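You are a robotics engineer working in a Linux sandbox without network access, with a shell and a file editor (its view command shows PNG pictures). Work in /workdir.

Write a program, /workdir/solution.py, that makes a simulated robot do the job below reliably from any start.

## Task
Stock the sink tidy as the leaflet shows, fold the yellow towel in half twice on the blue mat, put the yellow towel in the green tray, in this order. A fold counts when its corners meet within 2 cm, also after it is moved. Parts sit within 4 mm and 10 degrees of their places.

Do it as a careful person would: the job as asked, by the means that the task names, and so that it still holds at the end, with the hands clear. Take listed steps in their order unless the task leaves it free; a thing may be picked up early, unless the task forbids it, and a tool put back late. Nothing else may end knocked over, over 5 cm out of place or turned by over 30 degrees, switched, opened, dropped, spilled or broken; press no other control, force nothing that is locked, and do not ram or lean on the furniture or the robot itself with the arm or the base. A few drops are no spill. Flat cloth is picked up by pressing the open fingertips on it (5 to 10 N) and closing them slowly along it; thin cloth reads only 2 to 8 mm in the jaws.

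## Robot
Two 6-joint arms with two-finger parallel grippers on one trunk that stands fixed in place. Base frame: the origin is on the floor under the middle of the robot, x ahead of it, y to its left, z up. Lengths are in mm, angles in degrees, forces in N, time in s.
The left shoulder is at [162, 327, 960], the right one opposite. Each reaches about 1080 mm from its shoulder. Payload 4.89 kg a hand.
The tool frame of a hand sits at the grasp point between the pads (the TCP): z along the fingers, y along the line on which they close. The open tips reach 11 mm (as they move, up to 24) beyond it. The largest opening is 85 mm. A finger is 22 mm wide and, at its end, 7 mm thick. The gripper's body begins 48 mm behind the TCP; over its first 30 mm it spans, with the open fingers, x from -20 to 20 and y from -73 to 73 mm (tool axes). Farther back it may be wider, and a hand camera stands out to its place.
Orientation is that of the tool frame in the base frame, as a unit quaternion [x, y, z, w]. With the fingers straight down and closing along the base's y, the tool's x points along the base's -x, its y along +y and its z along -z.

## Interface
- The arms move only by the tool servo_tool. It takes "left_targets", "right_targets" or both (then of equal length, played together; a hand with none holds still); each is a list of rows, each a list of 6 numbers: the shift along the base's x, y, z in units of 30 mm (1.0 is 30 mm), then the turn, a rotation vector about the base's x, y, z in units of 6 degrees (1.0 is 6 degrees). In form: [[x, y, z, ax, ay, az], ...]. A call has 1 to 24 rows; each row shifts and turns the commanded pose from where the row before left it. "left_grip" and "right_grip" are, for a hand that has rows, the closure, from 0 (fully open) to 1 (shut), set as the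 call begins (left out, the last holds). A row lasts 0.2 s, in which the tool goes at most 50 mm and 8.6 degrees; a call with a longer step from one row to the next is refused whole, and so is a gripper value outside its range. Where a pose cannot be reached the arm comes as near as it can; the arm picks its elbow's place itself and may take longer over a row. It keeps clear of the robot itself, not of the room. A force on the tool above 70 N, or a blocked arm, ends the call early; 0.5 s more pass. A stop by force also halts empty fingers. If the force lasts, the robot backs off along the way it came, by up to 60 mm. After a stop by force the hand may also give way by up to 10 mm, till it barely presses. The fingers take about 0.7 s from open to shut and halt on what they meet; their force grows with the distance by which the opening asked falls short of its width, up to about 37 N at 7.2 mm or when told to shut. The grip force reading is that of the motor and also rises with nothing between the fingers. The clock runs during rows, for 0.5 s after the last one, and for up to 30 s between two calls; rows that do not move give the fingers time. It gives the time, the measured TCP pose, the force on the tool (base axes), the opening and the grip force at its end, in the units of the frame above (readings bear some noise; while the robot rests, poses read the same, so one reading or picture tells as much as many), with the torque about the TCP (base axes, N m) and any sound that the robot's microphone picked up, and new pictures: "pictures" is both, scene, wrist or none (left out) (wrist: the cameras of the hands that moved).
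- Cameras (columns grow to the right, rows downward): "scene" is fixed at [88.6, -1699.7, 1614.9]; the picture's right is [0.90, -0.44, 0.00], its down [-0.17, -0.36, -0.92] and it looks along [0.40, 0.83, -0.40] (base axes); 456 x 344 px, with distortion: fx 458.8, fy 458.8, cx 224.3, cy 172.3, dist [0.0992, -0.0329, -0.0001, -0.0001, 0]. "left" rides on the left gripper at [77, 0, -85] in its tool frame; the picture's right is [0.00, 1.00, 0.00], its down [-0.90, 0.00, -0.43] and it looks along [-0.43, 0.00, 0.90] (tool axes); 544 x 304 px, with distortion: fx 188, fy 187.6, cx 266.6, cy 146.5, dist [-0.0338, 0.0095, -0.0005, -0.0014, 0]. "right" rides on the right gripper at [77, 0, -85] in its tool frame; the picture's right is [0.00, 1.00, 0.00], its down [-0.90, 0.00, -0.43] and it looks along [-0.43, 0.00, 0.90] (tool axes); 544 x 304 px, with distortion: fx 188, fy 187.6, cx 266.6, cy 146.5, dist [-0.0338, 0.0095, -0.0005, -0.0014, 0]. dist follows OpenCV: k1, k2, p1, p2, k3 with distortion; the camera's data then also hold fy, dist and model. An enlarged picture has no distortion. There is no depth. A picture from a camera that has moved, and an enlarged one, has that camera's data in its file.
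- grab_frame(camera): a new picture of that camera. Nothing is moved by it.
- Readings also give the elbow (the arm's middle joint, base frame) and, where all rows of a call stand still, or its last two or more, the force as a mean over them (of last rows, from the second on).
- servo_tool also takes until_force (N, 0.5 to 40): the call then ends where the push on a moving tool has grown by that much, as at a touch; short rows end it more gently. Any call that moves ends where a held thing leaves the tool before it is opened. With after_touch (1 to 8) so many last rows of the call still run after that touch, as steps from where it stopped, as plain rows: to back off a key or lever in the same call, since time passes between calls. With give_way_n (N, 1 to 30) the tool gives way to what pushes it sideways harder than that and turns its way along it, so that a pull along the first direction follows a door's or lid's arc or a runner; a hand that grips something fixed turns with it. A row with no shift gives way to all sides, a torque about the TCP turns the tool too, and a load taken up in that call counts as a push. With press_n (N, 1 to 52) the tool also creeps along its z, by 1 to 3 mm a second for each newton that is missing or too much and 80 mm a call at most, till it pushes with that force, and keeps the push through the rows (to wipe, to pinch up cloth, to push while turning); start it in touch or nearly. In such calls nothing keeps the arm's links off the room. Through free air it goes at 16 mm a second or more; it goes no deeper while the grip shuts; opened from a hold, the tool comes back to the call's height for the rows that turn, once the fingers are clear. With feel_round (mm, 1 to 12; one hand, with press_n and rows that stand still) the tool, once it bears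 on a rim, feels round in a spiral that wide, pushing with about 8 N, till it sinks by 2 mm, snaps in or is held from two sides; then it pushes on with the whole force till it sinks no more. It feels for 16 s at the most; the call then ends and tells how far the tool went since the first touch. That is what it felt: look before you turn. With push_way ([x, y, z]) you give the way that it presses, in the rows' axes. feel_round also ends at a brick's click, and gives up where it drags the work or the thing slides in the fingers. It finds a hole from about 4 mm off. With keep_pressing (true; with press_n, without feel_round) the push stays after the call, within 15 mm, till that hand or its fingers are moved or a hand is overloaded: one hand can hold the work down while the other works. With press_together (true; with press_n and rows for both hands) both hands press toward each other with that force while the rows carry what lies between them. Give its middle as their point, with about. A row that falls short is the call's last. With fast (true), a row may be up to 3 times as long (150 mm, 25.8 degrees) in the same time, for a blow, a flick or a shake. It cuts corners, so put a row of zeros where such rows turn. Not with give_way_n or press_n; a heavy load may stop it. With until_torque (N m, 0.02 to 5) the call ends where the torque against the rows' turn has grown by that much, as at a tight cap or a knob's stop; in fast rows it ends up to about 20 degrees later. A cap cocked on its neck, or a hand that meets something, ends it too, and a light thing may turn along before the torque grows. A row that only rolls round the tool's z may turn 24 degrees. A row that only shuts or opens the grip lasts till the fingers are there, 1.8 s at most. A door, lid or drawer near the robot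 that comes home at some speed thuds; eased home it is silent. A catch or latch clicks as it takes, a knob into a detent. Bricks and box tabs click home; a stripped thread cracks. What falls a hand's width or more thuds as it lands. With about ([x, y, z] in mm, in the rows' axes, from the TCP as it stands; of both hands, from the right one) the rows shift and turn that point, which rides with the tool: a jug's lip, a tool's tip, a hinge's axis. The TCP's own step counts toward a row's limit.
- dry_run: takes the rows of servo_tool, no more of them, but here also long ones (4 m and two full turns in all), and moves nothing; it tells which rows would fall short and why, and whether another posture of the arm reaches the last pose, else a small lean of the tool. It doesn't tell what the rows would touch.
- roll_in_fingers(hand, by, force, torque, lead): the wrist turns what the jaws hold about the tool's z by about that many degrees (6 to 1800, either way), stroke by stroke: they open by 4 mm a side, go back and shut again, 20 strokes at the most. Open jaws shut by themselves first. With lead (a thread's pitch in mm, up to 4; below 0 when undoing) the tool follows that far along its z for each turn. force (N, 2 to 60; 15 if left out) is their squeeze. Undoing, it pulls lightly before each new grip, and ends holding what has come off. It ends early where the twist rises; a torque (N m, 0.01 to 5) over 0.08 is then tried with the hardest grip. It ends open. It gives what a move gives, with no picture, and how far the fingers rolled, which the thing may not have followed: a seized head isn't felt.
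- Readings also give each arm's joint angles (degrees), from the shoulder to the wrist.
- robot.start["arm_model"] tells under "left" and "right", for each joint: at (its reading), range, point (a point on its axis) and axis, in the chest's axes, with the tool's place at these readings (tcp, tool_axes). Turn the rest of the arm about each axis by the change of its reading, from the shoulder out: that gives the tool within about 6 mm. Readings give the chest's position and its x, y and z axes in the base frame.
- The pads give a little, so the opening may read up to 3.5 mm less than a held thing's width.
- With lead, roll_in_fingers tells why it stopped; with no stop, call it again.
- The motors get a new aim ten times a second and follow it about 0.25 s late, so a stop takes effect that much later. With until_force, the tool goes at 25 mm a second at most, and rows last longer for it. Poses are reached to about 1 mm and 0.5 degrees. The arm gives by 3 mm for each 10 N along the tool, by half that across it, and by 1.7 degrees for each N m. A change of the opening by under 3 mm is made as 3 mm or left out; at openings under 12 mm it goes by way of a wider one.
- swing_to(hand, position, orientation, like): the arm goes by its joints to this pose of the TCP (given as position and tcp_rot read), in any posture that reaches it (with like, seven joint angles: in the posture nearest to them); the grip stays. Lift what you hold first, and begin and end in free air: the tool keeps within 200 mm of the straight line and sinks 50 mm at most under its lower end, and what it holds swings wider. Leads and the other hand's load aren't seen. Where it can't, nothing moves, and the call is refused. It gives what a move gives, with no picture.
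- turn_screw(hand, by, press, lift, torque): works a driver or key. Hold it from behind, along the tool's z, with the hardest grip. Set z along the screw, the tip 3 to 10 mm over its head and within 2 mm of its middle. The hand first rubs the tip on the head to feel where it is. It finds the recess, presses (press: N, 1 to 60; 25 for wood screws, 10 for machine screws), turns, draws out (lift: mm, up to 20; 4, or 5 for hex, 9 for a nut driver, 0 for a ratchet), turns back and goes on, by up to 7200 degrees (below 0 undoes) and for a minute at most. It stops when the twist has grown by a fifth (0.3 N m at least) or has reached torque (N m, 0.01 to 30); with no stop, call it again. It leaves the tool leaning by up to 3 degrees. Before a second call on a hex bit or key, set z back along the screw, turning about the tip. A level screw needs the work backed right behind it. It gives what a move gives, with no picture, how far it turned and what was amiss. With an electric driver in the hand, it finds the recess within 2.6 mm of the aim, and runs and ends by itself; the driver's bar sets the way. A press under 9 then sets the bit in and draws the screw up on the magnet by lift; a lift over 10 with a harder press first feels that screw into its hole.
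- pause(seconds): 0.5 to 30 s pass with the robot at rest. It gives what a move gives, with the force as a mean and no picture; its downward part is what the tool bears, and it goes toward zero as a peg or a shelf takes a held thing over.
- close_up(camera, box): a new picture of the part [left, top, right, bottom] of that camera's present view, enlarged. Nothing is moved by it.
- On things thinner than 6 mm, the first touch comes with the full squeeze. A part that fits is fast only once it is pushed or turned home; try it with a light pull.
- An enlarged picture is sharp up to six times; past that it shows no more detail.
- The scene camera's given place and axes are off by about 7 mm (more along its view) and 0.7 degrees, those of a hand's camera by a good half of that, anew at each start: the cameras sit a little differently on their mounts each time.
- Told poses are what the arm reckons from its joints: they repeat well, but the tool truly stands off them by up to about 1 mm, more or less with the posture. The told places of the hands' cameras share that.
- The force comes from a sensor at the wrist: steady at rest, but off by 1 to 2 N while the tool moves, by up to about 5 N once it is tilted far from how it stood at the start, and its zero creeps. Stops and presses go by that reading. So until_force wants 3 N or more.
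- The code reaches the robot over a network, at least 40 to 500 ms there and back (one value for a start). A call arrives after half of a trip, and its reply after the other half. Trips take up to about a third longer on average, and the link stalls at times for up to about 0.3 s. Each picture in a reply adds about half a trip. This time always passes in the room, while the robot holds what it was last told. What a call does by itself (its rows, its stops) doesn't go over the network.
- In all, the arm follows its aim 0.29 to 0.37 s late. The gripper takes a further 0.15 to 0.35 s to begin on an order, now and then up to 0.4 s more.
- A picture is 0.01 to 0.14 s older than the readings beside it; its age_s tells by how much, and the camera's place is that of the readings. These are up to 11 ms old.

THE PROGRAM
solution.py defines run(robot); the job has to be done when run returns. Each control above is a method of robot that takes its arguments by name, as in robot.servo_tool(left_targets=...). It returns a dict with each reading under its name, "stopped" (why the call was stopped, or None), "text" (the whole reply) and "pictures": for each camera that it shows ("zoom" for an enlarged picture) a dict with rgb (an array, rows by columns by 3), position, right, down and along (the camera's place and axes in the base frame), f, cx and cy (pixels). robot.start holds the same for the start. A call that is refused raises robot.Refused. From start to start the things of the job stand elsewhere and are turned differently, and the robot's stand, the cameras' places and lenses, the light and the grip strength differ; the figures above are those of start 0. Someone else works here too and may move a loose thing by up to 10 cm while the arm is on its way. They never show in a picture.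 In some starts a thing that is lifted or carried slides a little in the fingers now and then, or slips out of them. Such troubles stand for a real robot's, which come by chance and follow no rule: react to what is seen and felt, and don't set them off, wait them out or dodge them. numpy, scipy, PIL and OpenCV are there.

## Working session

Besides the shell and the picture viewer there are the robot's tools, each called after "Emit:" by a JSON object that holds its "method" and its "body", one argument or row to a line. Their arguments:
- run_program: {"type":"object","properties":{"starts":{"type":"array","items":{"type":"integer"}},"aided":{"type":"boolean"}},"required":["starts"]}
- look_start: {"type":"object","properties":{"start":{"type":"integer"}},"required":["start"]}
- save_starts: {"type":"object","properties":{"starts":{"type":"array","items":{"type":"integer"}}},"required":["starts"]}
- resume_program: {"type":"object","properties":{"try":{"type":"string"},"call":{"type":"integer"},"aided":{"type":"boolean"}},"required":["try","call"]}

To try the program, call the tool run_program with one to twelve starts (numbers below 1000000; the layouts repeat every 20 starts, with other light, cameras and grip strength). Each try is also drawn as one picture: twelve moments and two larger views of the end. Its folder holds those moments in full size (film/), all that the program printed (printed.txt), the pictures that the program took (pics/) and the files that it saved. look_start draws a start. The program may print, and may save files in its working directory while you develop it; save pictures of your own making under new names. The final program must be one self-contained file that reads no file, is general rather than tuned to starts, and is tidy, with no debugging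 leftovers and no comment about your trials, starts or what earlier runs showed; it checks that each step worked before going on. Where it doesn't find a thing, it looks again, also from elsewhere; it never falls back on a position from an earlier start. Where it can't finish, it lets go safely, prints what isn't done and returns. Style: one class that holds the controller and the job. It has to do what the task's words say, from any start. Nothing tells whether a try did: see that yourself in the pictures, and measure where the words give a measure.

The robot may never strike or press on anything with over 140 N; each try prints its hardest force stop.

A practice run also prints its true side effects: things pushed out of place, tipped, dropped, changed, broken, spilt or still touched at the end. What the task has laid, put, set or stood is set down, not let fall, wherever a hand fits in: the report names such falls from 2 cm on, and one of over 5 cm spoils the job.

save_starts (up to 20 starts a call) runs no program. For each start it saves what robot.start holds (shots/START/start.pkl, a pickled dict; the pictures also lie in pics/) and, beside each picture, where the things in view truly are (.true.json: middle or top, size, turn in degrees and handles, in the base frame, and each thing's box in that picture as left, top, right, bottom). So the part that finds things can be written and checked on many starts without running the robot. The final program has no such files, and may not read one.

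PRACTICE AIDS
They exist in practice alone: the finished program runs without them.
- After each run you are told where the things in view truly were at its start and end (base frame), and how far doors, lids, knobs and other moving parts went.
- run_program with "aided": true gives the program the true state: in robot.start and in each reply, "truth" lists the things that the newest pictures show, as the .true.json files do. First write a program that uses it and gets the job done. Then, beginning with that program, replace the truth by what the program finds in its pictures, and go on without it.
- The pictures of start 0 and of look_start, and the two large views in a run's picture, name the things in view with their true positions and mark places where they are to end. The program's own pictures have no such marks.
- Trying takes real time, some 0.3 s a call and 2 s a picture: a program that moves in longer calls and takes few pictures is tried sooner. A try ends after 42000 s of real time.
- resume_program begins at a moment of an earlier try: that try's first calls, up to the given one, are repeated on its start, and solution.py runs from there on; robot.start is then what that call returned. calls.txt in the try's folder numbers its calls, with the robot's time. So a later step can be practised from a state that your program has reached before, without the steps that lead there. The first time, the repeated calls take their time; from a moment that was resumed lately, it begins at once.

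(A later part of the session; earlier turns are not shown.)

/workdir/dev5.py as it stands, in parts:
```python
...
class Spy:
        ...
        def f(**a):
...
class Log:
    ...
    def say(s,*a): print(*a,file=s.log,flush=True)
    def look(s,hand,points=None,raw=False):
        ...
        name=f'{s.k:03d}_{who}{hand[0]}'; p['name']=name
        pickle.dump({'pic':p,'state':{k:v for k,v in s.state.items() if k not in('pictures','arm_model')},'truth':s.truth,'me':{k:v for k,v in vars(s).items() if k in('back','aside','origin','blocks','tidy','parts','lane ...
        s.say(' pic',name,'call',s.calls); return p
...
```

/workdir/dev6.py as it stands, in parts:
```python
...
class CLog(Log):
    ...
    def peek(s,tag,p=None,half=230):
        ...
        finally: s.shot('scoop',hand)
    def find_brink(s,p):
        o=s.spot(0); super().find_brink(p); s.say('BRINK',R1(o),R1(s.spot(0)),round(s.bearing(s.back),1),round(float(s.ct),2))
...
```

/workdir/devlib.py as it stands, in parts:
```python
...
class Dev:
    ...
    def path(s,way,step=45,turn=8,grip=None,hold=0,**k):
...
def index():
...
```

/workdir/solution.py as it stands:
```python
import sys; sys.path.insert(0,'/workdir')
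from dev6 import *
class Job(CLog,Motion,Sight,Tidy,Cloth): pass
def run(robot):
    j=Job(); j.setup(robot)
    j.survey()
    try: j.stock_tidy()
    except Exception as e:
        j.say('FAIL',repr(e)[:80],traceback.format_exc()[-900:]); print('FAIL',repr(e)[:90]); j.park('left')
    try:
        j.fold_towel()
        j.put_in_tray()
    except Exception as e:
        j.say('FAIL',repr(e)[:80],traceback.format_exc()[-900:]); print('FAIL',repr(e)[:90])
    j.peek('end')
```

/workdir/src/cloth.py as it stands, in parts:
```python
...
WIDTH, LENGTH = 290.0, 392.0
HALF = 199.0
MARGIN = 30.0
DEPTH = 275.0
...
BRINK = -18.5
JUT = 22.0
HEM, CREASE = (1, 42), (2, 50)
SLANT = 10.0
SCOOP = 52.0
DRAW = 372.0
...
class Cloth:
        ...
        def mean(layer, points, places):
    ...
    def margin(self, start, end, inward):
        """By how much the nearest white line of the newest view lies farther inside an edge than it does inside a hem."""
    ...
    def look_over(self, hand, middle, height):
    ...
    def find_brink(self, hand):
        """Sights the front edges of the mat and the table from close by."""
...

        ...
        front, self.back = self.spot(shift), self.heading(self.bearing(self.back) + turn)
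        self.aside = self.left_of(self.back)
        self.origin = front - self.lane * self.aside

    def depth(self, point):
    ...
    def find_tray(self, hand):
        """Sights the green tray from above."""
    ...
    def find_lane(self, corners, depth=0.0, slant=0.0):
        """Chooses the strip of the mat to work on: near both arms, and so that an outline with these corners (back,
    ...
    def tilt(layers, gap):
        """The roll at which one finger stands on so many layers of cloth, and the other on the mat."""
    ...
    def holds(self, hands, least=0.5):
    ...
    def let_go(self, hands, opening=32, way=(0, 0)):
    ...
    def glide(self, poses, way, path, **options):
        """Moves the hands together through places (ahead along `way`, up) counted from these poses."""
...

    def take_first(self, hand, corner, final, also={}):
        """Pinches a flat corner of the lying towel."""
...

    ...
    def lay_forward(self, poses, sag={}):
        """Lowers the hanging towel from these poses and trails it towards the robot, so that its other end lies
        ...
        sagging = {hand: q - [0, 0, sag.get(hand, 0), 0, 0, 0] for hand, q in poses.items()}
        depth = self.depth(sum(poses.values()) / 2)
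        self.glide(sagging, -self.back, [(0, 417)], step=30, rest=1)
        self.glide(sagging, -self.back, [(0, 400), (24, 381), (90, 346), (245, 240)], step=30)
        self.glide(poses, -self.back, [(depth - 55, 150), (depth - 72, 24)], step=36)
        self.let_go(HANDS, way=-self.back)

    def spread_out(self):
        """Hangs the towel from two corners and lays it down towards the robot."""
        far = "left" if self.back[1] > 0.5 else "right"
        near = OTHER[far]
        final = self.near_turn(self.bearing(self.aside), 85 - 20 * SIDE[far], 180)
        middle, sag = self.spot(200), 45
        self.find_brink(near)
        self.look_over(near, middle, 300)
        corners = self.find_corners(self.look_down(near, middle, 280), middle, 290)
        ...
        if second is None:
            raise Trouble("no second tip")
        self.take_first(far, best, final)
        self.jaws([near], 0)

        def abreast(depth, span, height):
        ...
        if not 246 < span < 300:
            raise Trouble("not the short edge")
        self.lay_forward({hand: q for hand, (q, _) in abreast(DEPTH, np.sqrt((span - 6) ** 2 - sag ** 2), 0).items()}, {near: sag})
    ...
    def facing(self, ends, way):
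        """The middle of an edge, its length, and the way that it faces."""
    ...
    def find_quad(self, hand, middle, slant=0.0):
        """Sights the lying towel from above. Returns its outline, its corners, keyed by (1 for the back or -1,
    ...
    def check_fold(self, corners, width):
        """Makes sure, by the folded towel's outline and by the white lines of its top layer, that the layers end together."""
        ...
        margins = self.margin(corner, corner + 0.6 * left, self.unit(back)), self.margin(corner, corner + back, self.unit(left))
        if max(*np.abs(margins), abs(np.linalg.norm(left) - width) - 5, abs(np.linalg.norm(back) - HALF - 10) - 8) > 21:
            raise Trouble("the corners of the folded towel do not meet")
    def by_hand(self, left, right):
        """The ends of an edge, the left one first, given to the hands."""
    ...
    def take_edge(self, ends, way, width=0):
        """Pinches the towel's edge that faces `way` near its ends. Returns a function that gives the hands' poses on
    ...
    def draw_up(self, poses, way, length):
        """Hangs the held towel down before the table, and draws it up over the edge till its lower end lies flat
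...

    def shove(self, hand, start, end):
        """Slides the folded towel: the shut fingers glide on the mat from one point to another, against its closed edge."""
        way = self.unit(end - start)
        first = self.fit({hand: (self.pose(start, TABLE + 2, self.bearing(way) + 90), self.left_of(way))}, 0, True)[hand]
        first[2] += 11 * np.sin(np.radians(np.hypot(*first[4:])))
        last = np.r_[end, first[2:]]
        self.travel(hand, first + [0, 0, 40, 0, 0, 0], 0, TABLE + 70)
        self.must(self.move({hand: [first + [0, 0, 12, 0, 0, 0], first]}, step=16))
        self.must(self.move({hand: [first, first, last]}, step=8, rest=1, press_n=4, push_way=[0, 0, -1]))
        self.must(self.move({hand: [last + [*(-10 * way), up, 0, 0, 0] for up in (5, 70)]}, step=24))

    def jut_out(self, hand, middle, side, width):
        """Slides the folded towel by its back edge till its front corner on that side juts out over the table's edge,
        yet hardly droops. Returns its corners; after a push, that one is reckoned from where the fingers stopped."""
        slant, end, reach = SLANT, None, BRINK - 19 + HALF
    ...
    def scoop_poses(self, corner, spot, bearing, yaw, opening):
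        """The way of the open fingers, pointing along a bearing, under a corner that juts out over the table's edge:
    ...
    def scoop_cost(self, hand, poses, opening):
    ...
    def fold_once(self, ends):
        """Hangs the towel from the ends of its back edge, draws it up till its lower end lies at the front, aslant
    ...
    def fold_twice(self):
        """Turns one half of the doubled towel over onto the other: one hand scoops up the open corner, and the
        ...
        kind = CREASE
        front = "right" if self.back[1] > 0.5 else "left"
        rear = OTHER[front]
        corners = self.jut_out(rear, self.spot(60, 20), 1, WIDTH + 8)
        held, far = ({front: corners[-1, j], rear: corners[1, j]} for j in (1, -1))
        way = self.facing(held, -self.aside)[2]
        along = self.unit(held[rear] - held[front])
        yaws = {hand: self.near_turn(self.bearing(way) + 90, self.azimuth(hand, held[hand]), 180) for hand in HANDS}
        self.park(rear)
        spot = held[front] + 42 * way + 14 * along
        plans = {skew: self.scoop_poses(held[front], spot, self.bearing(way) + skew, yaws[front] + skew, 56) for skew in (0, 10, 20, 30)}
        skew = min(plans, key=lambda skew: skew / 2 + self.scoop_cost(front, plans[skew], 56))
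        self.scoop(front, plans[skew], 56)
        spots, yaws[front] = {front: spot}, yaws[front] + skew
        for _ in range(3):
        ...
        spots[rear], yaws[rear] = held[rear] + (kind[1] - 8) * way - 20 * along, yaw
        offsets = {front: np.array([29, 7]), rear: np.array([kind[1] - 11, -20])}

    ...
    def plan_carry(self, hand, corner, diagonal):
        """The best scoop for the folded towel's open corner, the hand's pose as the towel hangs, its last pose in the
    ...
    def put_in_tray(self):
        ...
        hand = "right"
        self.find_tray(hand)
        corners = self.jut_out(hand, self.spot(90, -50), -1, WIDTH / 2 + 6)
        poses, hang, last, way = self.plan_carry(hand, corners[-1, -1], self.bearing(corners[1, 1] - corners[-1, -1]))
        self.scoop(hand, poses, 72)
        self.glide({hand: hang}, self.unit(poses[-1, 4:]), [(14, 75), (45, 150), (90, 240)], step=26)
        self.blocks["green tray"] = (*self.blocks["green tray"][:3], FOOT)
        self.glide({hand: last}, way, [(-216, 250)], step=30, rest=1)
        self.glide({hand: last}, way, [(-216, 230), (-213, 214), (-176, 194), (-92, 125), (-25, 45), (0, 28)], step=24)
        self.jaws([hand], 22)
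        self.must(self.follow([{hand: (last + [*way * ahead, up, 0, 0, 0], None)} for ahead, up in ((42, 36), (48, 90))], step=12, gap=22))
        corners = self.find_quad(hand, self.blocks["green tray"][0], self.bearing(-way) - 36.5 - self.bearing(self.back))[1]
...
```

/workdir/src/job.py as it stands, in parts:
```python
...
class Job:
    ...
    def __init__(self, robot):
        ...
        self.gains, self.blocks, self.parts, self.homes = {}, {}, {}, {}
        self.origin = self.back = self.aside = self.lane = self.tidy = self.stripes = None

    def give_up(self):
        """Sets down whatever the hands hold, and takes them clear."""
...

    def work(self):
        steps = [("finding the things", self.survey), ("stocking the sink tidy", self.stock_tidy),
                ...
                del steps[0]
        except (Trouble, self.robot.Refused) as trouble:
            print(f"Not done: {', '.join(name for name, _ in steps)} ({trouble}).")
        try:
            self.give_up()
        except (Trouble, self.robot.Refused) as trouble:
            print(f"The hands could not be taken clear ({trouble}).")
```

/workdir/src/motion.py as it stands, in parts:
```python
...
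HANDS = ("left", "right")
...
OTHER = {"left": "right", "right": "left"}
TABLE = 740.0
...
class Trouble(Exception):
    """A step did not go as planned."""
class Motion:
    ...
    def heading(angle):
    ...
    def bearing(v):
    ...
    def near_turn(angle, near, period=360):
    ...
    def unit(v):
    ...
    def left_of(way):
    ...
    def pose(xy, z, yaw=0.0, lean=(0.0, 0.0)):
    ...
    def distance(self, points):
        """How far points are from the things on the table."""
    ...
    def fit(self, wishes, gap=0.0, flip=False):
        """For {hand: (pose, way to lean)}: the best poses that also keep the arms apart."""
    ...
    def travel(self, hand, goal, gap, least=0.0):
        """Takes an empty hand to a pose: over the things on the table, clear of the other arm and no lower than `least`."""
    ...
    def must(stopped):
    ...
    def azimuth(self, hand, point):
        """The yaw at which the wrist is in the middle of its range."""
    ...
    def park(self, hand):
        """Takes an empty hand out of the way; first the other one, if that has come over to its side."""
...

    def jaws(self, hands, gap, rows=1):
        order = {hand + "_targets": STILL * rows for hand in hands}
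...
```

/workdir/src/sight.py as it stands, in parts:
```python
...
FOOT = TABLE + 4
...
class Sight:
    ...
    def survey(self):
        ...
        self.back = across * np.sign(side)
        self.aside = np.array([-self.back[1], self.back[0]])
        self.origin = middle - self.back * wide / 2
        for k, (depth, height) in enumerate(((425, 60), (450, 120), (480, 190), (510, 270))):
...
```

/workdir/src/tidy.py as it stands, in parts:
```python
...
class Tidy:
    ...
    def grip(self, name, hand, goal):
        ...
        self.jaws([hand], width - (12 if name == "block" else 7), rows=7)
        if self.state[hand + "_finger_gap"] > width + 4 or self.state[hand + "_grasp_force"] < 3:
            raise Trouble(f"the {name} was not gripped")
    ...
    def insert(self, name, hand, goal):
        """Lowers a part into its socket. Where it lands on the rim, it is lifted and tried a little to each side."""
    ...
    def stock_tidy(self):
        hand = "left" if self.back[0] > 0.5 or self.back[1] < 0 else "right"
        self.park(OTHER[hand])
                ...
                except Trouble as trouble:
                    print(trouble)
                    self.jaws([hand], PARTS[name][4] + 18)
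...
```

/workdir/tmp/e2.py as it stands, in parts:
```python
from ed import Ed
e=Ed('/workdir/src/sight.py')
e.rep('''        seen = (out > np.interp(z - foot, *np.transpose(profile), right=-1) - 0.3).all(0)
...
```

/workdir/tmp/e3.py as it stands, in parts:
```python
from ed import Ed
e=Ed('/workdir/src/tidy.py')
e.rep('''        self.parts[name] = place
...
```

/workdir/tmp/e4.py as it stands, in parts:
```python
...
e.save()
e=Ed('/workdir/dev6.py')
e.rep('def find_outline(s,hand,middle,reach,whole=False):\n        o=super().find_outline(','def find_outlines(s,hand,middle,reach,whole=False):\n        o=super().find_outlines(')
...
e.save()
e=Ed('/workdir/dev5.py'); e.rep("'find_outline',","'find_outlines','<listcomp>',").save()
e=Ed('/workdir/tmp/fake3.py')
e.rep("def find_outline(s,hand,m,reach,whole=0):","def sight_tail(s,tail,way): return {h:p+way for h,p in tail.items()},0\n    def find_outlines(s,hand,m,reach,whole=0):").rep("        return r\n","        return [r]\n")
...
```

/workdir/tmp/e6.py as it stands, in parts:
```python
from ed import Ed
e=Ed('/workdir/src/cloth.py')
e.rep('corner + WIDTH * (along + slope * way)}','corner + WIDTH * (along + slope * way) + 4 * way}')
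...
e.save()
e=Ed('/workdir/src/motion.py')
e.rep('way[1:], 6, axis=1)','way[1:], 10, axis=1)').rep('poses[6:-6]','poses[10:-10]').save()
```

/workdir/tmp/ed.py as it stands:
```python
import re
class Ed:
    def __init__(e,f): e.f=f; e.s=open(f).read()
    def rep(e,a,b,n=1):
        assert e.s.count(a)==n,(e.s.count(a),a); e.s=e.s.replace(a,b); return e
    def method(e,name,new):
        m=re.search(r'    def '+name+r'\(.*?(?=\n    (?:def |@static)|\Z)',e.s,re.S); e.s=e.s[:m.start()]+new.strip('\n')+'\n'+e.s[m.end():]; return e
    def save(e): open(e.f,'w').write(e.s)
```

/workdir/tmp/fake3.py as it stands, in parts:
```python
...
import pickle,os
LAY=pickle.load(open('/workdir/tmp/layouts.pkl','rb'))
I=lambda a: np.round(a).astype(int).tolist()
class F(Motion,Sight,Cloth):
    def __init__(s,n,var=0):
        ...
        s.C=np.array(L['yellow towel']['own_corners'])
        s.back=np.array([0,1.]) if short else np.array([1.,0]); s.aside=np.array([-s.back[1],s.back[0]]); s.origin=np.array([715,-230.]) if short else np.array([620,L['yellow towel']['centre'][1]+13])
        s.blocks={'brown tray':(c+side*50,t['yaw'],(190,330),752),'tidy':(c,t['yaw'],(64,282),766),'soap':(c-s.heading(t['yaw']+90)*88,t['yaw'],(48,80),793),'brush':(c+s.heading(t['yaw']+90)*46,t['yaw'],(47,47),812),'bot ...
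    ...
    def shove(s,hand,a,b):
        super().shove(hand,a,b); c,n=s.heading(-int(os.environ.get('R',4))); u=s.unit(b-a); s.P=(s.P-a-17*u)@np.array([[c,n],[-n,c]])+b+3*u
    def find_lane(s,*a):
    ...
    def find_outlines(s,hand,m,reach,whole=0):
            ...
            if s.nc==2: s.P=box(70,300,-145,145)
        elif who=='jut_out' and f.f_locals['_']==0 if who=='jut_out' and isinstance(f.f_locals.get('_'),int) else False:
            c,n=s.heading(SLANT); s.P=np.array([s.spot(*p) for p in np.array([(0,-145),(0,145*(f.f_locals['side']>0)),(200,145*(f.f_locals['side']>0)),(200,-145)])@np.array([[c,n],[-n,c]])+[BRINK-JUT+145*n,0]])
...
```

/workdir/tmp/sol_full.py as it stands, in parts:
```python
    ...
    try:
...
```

```bash
cd /workdir; python3 tmp/car.py 066 | grep -E "==|quad" | awk '/==/{print; n=0; next} {a[n++]=$0; print}' | cut -c1-110; sed -n 70,100p tmp/fake3.py
```

```text
== 066_start380
   quad c1 [12, -149, 0] [215, 150] c2,c3,c0 [[-2, -4, 2], [1, -8, 10], [2, -6, 11]] spread 13
   quad c1 [-41, -127, -8] [213, 151] c2,c3,c0 [[-2, -5, 1], [-2, -8, 11], [-2, -7, 12]] spread 14
   quad c1 [147, -381, 4] [216, 153] c2,c3,c0 [[0, 0, 2], [1, 1, 10], [-2, 7, 9]] spread 12
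== 066_start381
   quad c1 [16, -143, 0] [213, 155] c2,c3,c0 [[-5, -1, 2], [-3, -6, 10], [-5, -3, 10]] spread 12
   quad c1 [-39, -123, -12] [207, 155] c2,c3,c0 [[-5, -1, -2], [-8, -4, 6], [-9, -2, 6]] spread 11
   quad c1 [111, -391, 4] [215, 156] c2,c3,c0 [[-1, -2, 2], [-2, 5, 11], [-6, 12, 9]] spread 16
== 066_start383
   quad c1 [0, -144, 0] [212, 146] c2,c3,c0 [[-2, -5, 2], [9, -12, 8], [6, -12, 10]] spread 17
   quad c1 [-43, -128, -5] [211, 149] c2,c3,c0 [[-3, -4, 2], [7, -12, 10], [4, -12, 11]] spread 17
   quad c1 [167, -416, 4] [216, 151] c2,c3,c0 [[4, 2, 2], [14, -2, 8], [11, 4, 8]] spread 16
== 066_start386
   quad c1 [7, -143, 0] [210, 151] c2,c3,c0 [[-3, -3, 2], [17, 0, 13], [6, -2, 14]] spread 23
   quad c1 [-39, -129, -5] [205, 150] c2,c3,c0 [[-3, -3, 1], [14, 0, 17], [2, 0, 17]] spread 24
   quad c1 [37, -333, 4] [221, 157] c2,c3,c0 [[4, 1, 2], [12, 3, 8], [4, 8, 7]] spread 14
== 066_start387
   quad c1 [14, -150, 0] [215, 151] c2,c3,c0 [[-3, -3, 2], [-1, -4, 9], [-4, -2, 10]] spread 11
   quad c1 [-41, -129, -10] [211, 150] c2,c3,c0 [[-3, -3, 1], [-5, -3, 9], [-8, -2, 8]] spread 11
   quad c1 [229, -366, 4] [213, 153] c2,c3,c0 [[-1, -2, 2], [0, 0, 9], [-4, 8, 7]] spread 11
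== 066_start388
   quad c1 [10, -140, 0] [212, 150] c2,c3,c0 [[-2, -3, 2], [3, -9, 11], [2, -9, 13]] spread 16
   quad c1 [-39, -125, -8] [211, 154] c2,c3,c0 [[-1, -2, 1], [0, -8, 13], [-1, -8, 14]] spread 16
   quad c1 [124, -480, 4] [217, 159] c2,c3,c0 [[-1, -2, 2], [5, 1, 13], [2, 4, 15]] spread 16
== 066_start389
   quad c1 [12, -148, 0] [213, 152] c2,c3,c0 [[-1, -2, 2], [5, -1, 9], [0, 0, 9]] spread 10
   quad c1 [11, -148, 0] [199, 149] c2,c3,c0 [[-1, -2, 2], [6, 0, 8], [0, 0, 9]] spread 10
== 066_start391
   quad c1 [26, -162, 4] [210, 151] c2,c3,c0 [[0, -2, 9], [-3, 4, 14], [-2, 2, 16]] spread 16
   quad c1 [-32, -147, -2] [198, 150] c2,c3,c0 [[-1, -5, 3], [-4, 0, 7], [-4, 1, 9]] spread 10
   quad c1 [-38, -145, -11] [192, 150] c2,c3,c0 [[-2, -5, 3], [-6, 0, 6], [-6, 1, 8]] spread 10
   quad c1 [71, -323, 4] [214, 154] c2,c3,c0 [[-7, -3, 2], [-13, 1, 9], [-13, 6, 9]] spread 17
== 066_start393
   quad c1 [12, -146, 0] [213, 150] c2,c3,c0 [[-4, 2, 2], [-5, 0, 9], [-6, 3, 9]] spread 12
   quad c1 [-35, -132, -8] [201, 152] c2,c3,c0 [[-3, 1, -1], [-8, 1, 4], [-9, 4, 4]] spread 10
   quad c1 [74, -316, 4] [218, 156] c2,c3,c0 [[-2, 1, 2], [-3, 7, 10], [-7, 14, 8]] spread 18
== 066_start395
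   quad c1 [13, -152, 0] [211, 151] c2,c3,c0 [[-2, -4, 2], [5, -7, 11], [2, -6, 11]] spread 14
   quad c1 [11, -152, 0] [199, 150] c2,c3,c0 [[-2, -3, 2], [4, -6, 10], [1, -3, 11]] spread 12
   quad c1 [11, -152, 0] [198, 150] c2,c3,c0 [[-2, -3, 2], [4, -6, 10], [1, -3, 11]] spread 12
== 066_start398
   quad c1 [9, -145, 0] [212, 151] c2,c3,c0 [[-2, -5, 2], [1, -2, 9], [-1, -3, 11]] spread 11
   quad c1 [-39, -127, -5] [212, 149] c2,c3,c0 [[-1, -5, 1], [-1, -1, 8], [-4, -2, 10]] spread 11
   quad c1 [122, -347, 4] [215, 151] c2,c3,c0 [[1, -3, 2], [-2, 1, 10], [-4, 8, 8]] spread 13
    pass

    def find_end(s,hand,near,*a): return near,0

    def find_tip(s,hand,near,way,reach=40,chord=22):
        if chord==30: return s.tips_of()[0]
        d,a,f=[(110,-80,60),(160,-90,95),(70,-50,20),(150,-55,130)][s.var]
        return (s.spot(d,a),s.bearing(s.back)+f,90) if reach in(82,25) else (near,0,90)
    def find_tray(s,hand): s.look_over(hand,s.blocks['green tray'][0],280)
if __name__=='__main__':
  for a in sys.argv[1:]:
    n,var=map(int,(a+':0').split(':')[:2]); d=F(n,var); d.fold_towel(); d.put_in_tray()
    strip=np.array([[*d.spot(x,y),0] for x in range(0,301,25) for y in (-145,145)])
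    if 1: print(a,'lane',d.lanes,'free',round(d.distance(strip).min()),'t',round(d.t),d.clear,d.plan)
    for b in (d.all if a.endswith(':v') else d.bad): print('    ',*b)
```

```bash
cd /workdir; grep -h -A1 "PINCH (1, 42) {'[lr]': ([^)]*)} " runs/06[56]_start*/log.txt | grep jaws | tr '\n' ' '; cat > tmp/e1.py <<'E'
import sys; sys.path.insert(0,'/workdir/tmp')
from ed import Ed
e=Ed('/workdir/src/cloth.py')
e.rep('HALF = 199.0','HALF = 202.0').rep('- HALF - 10) - 8','- HALF - 7) - 8')
e.method('shove','''
    def shove(self, hand, start, end):
        """Slides the folded towel to the front. One open finger glides on the mat from one point to another, against
        the closed edge; the other hovers over the cloth and keeps it from arching."""
        opening = 70
        wish = self.pose(start - self.back * opening / 2, TABLE - 2, self.bearing(self.aside), -self.back * self.tilt(8, opening))
        first = self.fit({hand: (wish, self.aside)}, opening, True)[hand]
        first[2] += 11 * abs(np.sin(np.radians(first[4:] @ self.aside)))
        last = first + [*(end - start), 0, 0, 0, 0]
        self.travel(hand, first + [0, 0, 50, 0, 0, 0], opening, TABLE + 70)
        self.must(self.move({hand: [first + [0, 0, 12, 0, 0, 0], first]}, step=16))
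        self.must(self.move({hand: [first, first, last]}, step=8, rest=1, press_n=4, push_way=[0, 0, -1]))
        self.must(self.move({hand: [last + [*(4 * self.back), up, 0, 0, 0] for up in (8, 70)]}, step=24))
''')
e.method('jut_out','''
    def jut_out(self, hand, middle, side, width, jut):
        """Slides the folded towel by its back edge till its front corner on that side juts out so far over the table's
        edge. Returns its corners; those at the front that droop or are unclear are reckoned from the back ones."""
        slant = SLANT
        for attempt in range(5):
            rim, corners, flaws = self.find_quad(hand, middle, slant)
            if not attempt:
                self.check_fold(corners, width)
            middle, edge = sum(corners.values()) / 4, corners[1, -side] - corners[1, side]
            slant = self.near_turn(self.bearing(edge) - self.bearing(self.aside), 0, 180)
            for j in (1, -1):
                if flaws[-1, j] > 12 or self.depth(corners[-1, j]) < BRINK:
                    corners[-1, j] = corners[1, j] - HALF * self.heading(self.bearing(self.back) + slant)
            lack = self.depth(corners[-1, side]) - BRINK + jut
            if lack < 5:
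                return corners
            room = self.distance(np.c_[np.linspace(corners[-1, side], corners[1, side], 9), np.zeros(9)]).min()
            turn = np.clip((8 - side * slant) / 20, 0, 1)
            point = corners[1, side] + edge / 2 + turn * (27 * self.unit(edge) - edge / 2)
            way = side * self.aside * np.clip((room - 10) / lack, -0.3, 0.4 * turn) - self.back
            start = rim[np.argmin(np.linalg.norm(rim - point, axis=1))] - 12 * way
            self.shove(hand, start, start + way * max(self.depth(start) - (BRINK - jut + HALF - 9), 20))
            middle -= lack / 2 * self.back
        raise Trouble("the towel could not be slid to the table's edge")
''')
e.method('scoop','''
    def scoop(self, hand, poses, opening, layers):
        """Takes all layers of a jutting corner by their faces. Backs out, and returns False, where it has missed some."""
        self.travel(hand, poses[0], opening, TABLE + 70)
        self.must(self.move({hand: poses[1:3]}, step=15))
        self.must(self.move({hand: poses[3:]}, step=9, rest=1))
        self.jaws([hand], 0, rows=3)
        if self.holds([hand], 0.8 * layers):
            return True
        self.jaws([hand], opening)
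        self.must(self.move({hand: poses[-2::-1]}, step=15))
        return False
''')
e.method('flatten','''
    def flatten(self, anew):
        """Lays the towel out again, from one end and then from the other, till its back edge lies flat and free; with
        `anew` it does so at least once. Returns that edge's ends."""
        for attempt in range(4):
            rim, corners, flaws = self.find_quad("right", self.spot(170))
            ends = self.by_hand(corners[1, 1], corners[1, -1])
            _, width, out = self.facing(ends, self.back)
            if cv2.contourArea(rim.astype(np.float32)) < 0.36 * WIDTH * LENGTH:
                self.spread_out()
                continue
            if attempt >= anew and max(abs(width - WIDTH), flaws[1, 1], flaws[1, -1], abs(self.margin(*ends.values(), -out))) < 14:
                return ends
            self.find_lane([(depth, across, 0) for depth, across in ((0, -150), (0, 162), (240, 162), (240, -150))])
            poses, way = self.take_edge(ends, self.back)(self.edge(28))
            self.draw_up(poses, way, DRAW - 25)
            self.glide(poses, way, [(-270, 70), (-190, 24)], step=36)
            self.let_go(HANDS, way=-way)
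            corners = self.find_quad("right", self.spot(170))[1]
            self.lay_forward(self.take_edge(self.by_hand(corners[-1, 1], corners[-1, -1]), way, WIDTH)(self.edge(DEPTH))[0])
        raise Trouble("the towel does not lie flat")
''')
e.rep('''        front = "right" if self.back[1] > 0.5 else "left"
        rear = OTHER[front]
        corners = self.jut_out(rear, self.spot(60, 20), 1, WIDTH + 8)
        held, far = ({front: corners[-1, j], rear: corners[1, j]} for j in (1, -1))
        way = self.facing(held, -self.aside)[2]
        along = self.unit(held[rear] - held[front])
        yaws = {hand: self.near_turn(self.bearing(way) + 90, self.azimuth(hand, held[hand]), 180) for hand in HANDS}
        self.park(rear)
        spot = held[front] + 42 * way + 14 * along
        plans = {skew: self.scoop_poses(held[front], spot, self.bearing(way) + skew, yaws[front] + skew, 56) for skew in (0, 10, 20, 30)}
        skew = min(plans, key=lambda skew: skew / 2 + self.scoop_cost(front, plans[skew], 56))
        self.scoop(front, plans[skew], 56)
''','''        front, rear = self.near, OTHER[self.near]
        for jut in JUTS:
            corners = self.jut_out(rear, self.spot(60, 20), 1, WIDTH + 8, jut)
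            held, far = ({front: corners[-1, j], rear: corners[1, j]} for j in (1, -1))
            way = self.facing(held, -self.aside)[2]
            along = self.unit(held[rear] - held[front])
            yaws = {hand: self.near_turn(self.bearing(way) + 90, self.azimuth(hand, held[hand]), 180) for hand in HANDS}
            self.park(rear)
            spot = held[front] + 42 * way + 14 * along
            plans = {skew: self.scoop_poses(held[front], spot, self.bearing(way) + skew, yaws[front] + skew, 56) for skew in (0, 10, 20, 30)}
            skew = min(plans, key=lambda skew: skew / 2 + self.scoop_cost(front, plans[skew], 56))
            if self.scoop(front, plans[skew], 56, 2):
                break
        else:
            raise Trouble("the towel's open corner was not gripped")
''')
e.rep('np.array([29, 7])','np.array([27, 11])').rep('JUT = 22.0\n','JUT = 22.0\nJUTS = (19, 24, 29)\n')
e.rep('''        self.find_tray(hand)
        corners = self.jut_out(hand, self.spot(90, -50), -1, WIDTH / 2 + 6)
        poses, hang, last, way = self.plan_carry(hand, corners[-1, -1], self.bearing(corners[1, 1] - corners[-1, -1]))
        self.scoop(hand, poses, 72)
''','''        for jut in JUTS:
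            corners = self.jut_out(hand, self.spot(90, -50), -1, WIDTH / 2 + 6, jut)
            self.find_tray(hand)
            poses, hang, last, way = self.plan_carry(hand, corners[-1, -1], self.bearing(corners[1, 1] - corners[-1, -1]))
            if self.scoop(hand, poses, 72, 4):
                break
        else:
            raise Trouble("the towel's four corners were not gripped")
''')
e.rep('(-25, 45), (0, 28)]','(-25, 48), (0, 34)]').rep('((42, 36), (48, 90))','((42, 46), (48, 95))')
e.rep('''        far = "left" if self.back[1] > 0.5 else "right"
        near = OTHER[far]
''','''        near, far = self.near, OTHER[self.near]
''').rep('''        self.find_brink(near)
        self.look_over(near''','''        self.look_over(near''')
e.rep('''            raise Trouble("no second tip")
        self.take_first(far, best, final)
        self.jaws([near], 0)
''','''            raise Trouble("no second tip of the towel was seen")
        self.take_first(far, best, final)
        self.jaws([near], 0)
        if not self.holds(HANDS):
            self.let_go(HANDS)
            raise Trouble("the towel's tip was not gripped")
''').rep('"not the short edge"','"the hands do not hold a short edge of the towel"').rep(', also={}','')
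e.method('fold_towel','''
    def lay_off(self):
        """Lays the towel back on the mat, if a hand holds it."""
        now = {hand: self.where(hand) for hand in self.laden()}
        for hand in HANDS:
            if hand not in now:
                self.let_go([hand])
        if now:
            shift = self.spot(DEPTH) - np.mean(list(now.values()), 0)[:2]
            self.lay_forward({hand: self.pose(self.where(hand)[:2] + shift, TABLE, self.where(hand)[3]) for hand in HANDS})

    def fold_towel(self):
        self.find_lane([(0, -WIDTH / 2, 0), (0, WIDTH / 2 + 12, 0), (DEPTH, WIDTH / 2 - 12, 0), (DEPTH, -WIDTH / 2 - 22, 0)])
        self.find_brink(self.near)
        for attempt in range(4):
            try:
                if not attempt:
                    self.spread_out()
                self.fold_once(self.flatten(attempt > 0))
                return self.fold_twice()
            except Trouble as trouble:
                print(f"Trying again: {trouble}.")
                self.lay_off()
        raise Trouble("the towel is not folded")
''')
e.save()
e=Ed('/workdir/src/sight.py')
e.rep('''        self.aside = np.array([-self.back[1], self.back[0]])
''','''        self.aside = self.left_of(self.back)
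        self.near = "right" if self.back[1] > 0.5 else "left"
''').save()
e=Ed('/workdir/src/tidy.py')
e.rep('''hand = "left" if self.back[0] > 0.5 or self.back[1] < 0 else "right"''','hand = self.near').rep('print(trouble)','print(f"Trying again: {trouble}.")').save()
E
python3 tmp/e1.py
```

```text
  jaws 0 [(2.0, 19.7)]   jaws 0 [(2.0, 23.6)]   jaws 0 [(2.0, 28.7)]   jaws 0 [(2.0, 26.6)]   jaws 0 [(2.1, 29.7)]   jaws 0 [(1.9, 33.8)]   jaws 0 [(1.5, 42.8)]   jaws 0 [(2.4, 22.9)]   jaws 0 [(2.0, 29.1)]   jaws 0 [(1.9, 21.6)]   jaws 0 [(2.0, 30.6)]   jaws 0 [(1.9, 29.7)] 
```

```bash
cd /workdir; cat > tmp/e2.py <<'E'
import sys; sys.path.insert(0,'/workdir/tmp')
from ed import Ed
e=Ed('/workdir/src/cloth.py')
e.method('lay_off','''
    def lay_off(self):
        """Lays the towel back on the mat, if a hand holds it."""
        now = {hand: self.where(hand) for hand in HANDS if self.laden(hand)}
        for hand in HANDS:
            if hand not in now and self.state[hand + "_finger_gap"] < 20:
                self.let_go([hand])
        if now:
            shift = self.back * (DEPTH - np.mean([self.depth(q) for q in now.values()]))
            self.lay_forward({hand: self.pose(q[:2] + shift, TABLE, q[3]) for hand, q in now.items()})
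''')
e.rep('''        depth = self.depth(sum(poses.values()) / 2)
''','''        depth = np.mean([self.depth(q) for q in poses.values()])
''').rep("self.let_go(HANDS, way=-self.back)","self.let_go(poses, way=-self.back)")
e.rep('''            except Trouble as trouble:''','''            except (Trouble, self.robot.Refused) as trouble:''')
e.save()
e=Ed('/workdir/src/motion.py')
e.rep('''    def jaws(self, hands''','''    def laden(self, hand):
        return self.state[hand + "_finger_gap"] > 0.5 and self.state[hand + "_grasp_force"] > 3

    def jaws(self, hands''').save()
e=Ed('/workdir/src/tidy.py')
e.rep('''                except Trouble as trouble:
                    print(f"Trying again: {trouble}.")
''','''                except (Trouble, self.robot.Refused) as trouble:
                    print(f"Trying again: {trouble}.")
                    if self.laden(hand):
                        self.move({hand: [self.where(hand) - [0, 0, self.where(hand)[2] - FOOT, 0, 0, 0]]}, step=5, until_force=5)
''').rep('''self.state[hand + "_finger_gap"] > width + 4 or self.state[hand + "_grasp_force"] < 3''','''self.state[hand + "_finger_gap"] > width + 4 or not self.laden(hand)''').save()
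e=Ed('/workdir/src/job.py')
s=e.s; a=s.index('    def give_up'); b=s.index('    def work'); e.s=s[:a]+s[b:]
e.rep('''            self.give_up()
''','''            self.lay_off()
            for hand in HANDS:
                self.park(hand)
''').rep("self.origin = self.back = self.aside = self.lane","self.origin = self.back = self.aside = self.near = self.lane").save()
e=Ed('/workdir/dev6.py')
e.rep('''    def find_brink(s,p):''','''    def lay_off(s):
        s.peek('layoff'); s.say('LAYOFF',traceback.format_exc()[-200:].replace('\\n',' ')); super().lay_off()
    def find_brink(s,p):''').save()
e=Ed('/workdir/dev5.py')
e.rep("('back','aside',","('near','back','aside',").save()
e=Ed('/workdir/tmp/fake3.py')
e.rep("s.aside=np.array([-s.back[1],s.back[0]]);","s.aside=np.array([-s.back[1],s.back[0]]); s.near='right' if short else 'left';")
e.rep("(s.P-a-17*u)@np.array([[c,n],[-n,c]])+b+3*u","(s.P-a-12*u)@np.array([[c,n],[-n,c]])+b-5*u")
e.rep("f.f_locals['_']==0 if who=='jut_out' and isinstance(f.f_locals.get('_'),int) else False","f.f_locals['attempt']==0")
e.save()
E
python3 tmp/e2.py; cat src/job.py; time python3 tmp/fake3.py 0 3 5 6 11 13 15 18 15:1 2>&1 | cut -c1-230
```

```text
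from tidy import *
from cloth import *


class Job:
    """Stocks the sink tidy, folds the towel twice and lays it into the green tray."""

    def __init__(self, robot):
        self.robot, self.state = robot, dict(robot.start)
        self.mounts = {hand: (np.zeros(4), -1) for hand in HANDS}
        self.gains, self.blocks, self.parts, self.homes = {}, {}, {}, {}
        self.origin = self.back = self.aside = self.near = self.lane = self.tidy = self.stripes = None

    def work(self):
        steps = [("finding the things", self.survey), ("stocking the sink tidy", self.stock_tidy),
                 ("folding the towel", self.fold_towel), ("putting the towel into the green tray", self.put_in_tray)]
        try:
            while steps:
                steps[0][1]()
                del steps[0]
        except (Trouble, self.robot.Refused) as trouble:
            print(f"Not done: {', '.join(name for name, _ in steps)} ({trouble}).")
        try:
            self.lay_off()
            for hand in HANDS:
                self.park(hand)
        except (Trouble, self.robot.Refused) as trouble:
            print(f"The hands could not be taken clear ({trouble}).")
0 lane [[760, -126], [760, -165]] free 1 t 193 [44, 70, 72] ([796, -518, 744, -32, 27, 44], 'way', -122, 'lean', 52, 'scoop', 42, 'low', 27)
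3 lane [[673, -90], [709, -90]] free 24 t 194 [45, 98, 104] ([1080, -24, 744, 51, 9, 31], 'way', -36, 'lean', 32, 'scoop', 12, 'low', 64)
5 lane [[760, -210], [760, -240]] free 4 t 194 [22, 22, 22] ([749, -552, 744, -78, 51, 11], 'way', -168, 'lean', 52, 'scoop', 42, 'low', 27)
6 lane [[673, -90], [697, -90]] free 14 t 192 [23, 23, 26] ([997, -111, 744, 11, 11, 57], 'way', -65, 'lean', 58, 'scoop', 12, 'low', 21)
11 lane [[760, -120], [760, -144]] free -6 t 193 [4, 4, 19] ([725, -442, 744, -68, 48, 19], 'way', -158, 'lean', 52, 'scoop', 42, 'low', 27)
13 lane [[760, -102], [760, -135]] free -1 t 193 [12, 12, 22] ([732, -440, 744, -74, 50, 14], 'way', -164, 'lean', 52, 'scoop', 42, 'low', 27)
15 lane [[760, 11], [760, -37]] free -17 t 192 [4, 4, 21] ([812, -320, 744, -78, 51, 11], 'way', -168, 'lean', 52, 'scoop', 42, 'low', 27)
     land/release/follow {'l': [644, -199, 830, 10, 0, 0], 'r': [809, -157, 830, 10, -11, -4]} [[68, 64], [-1, 62]] 22 [('r', 'green tray', 4)]
18 lane [[667, -90], [700, -90]] free 49 t 193 [43, 69, 65] ([1044, -68, 744, 1, 20, 54], 'way', -74, 'lean', 58, 'scoop', 12, 'low', 21)
15:1 lane [[760, 11], [760, -7], [760, -37]] free -17 t 270 [4, 4, 21] ([812, -320, 744, -78, 51, 11], 'way', -168, 'lean', 52, 'scoop', 42, 'low', 27)
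     land/release/follow {'l': [644, -199, 830, 10, 0, 0], 'r': [809, -157, 830, 10, -11, -4]} [[68, 64], [-1, 62]] 22 [('r', 'green tray', 4)]
real	0m25.391s
user	0m24.097s
sys	0m1.318s
```

```bash
cd /workdir
cp tmp/sol_full.py solution.py; python3 build.py tmp/built.py; python3 -m pyflakes tmp/built.py 2>&1 | head
```

```text
python3.13: No module named pyflakes
```

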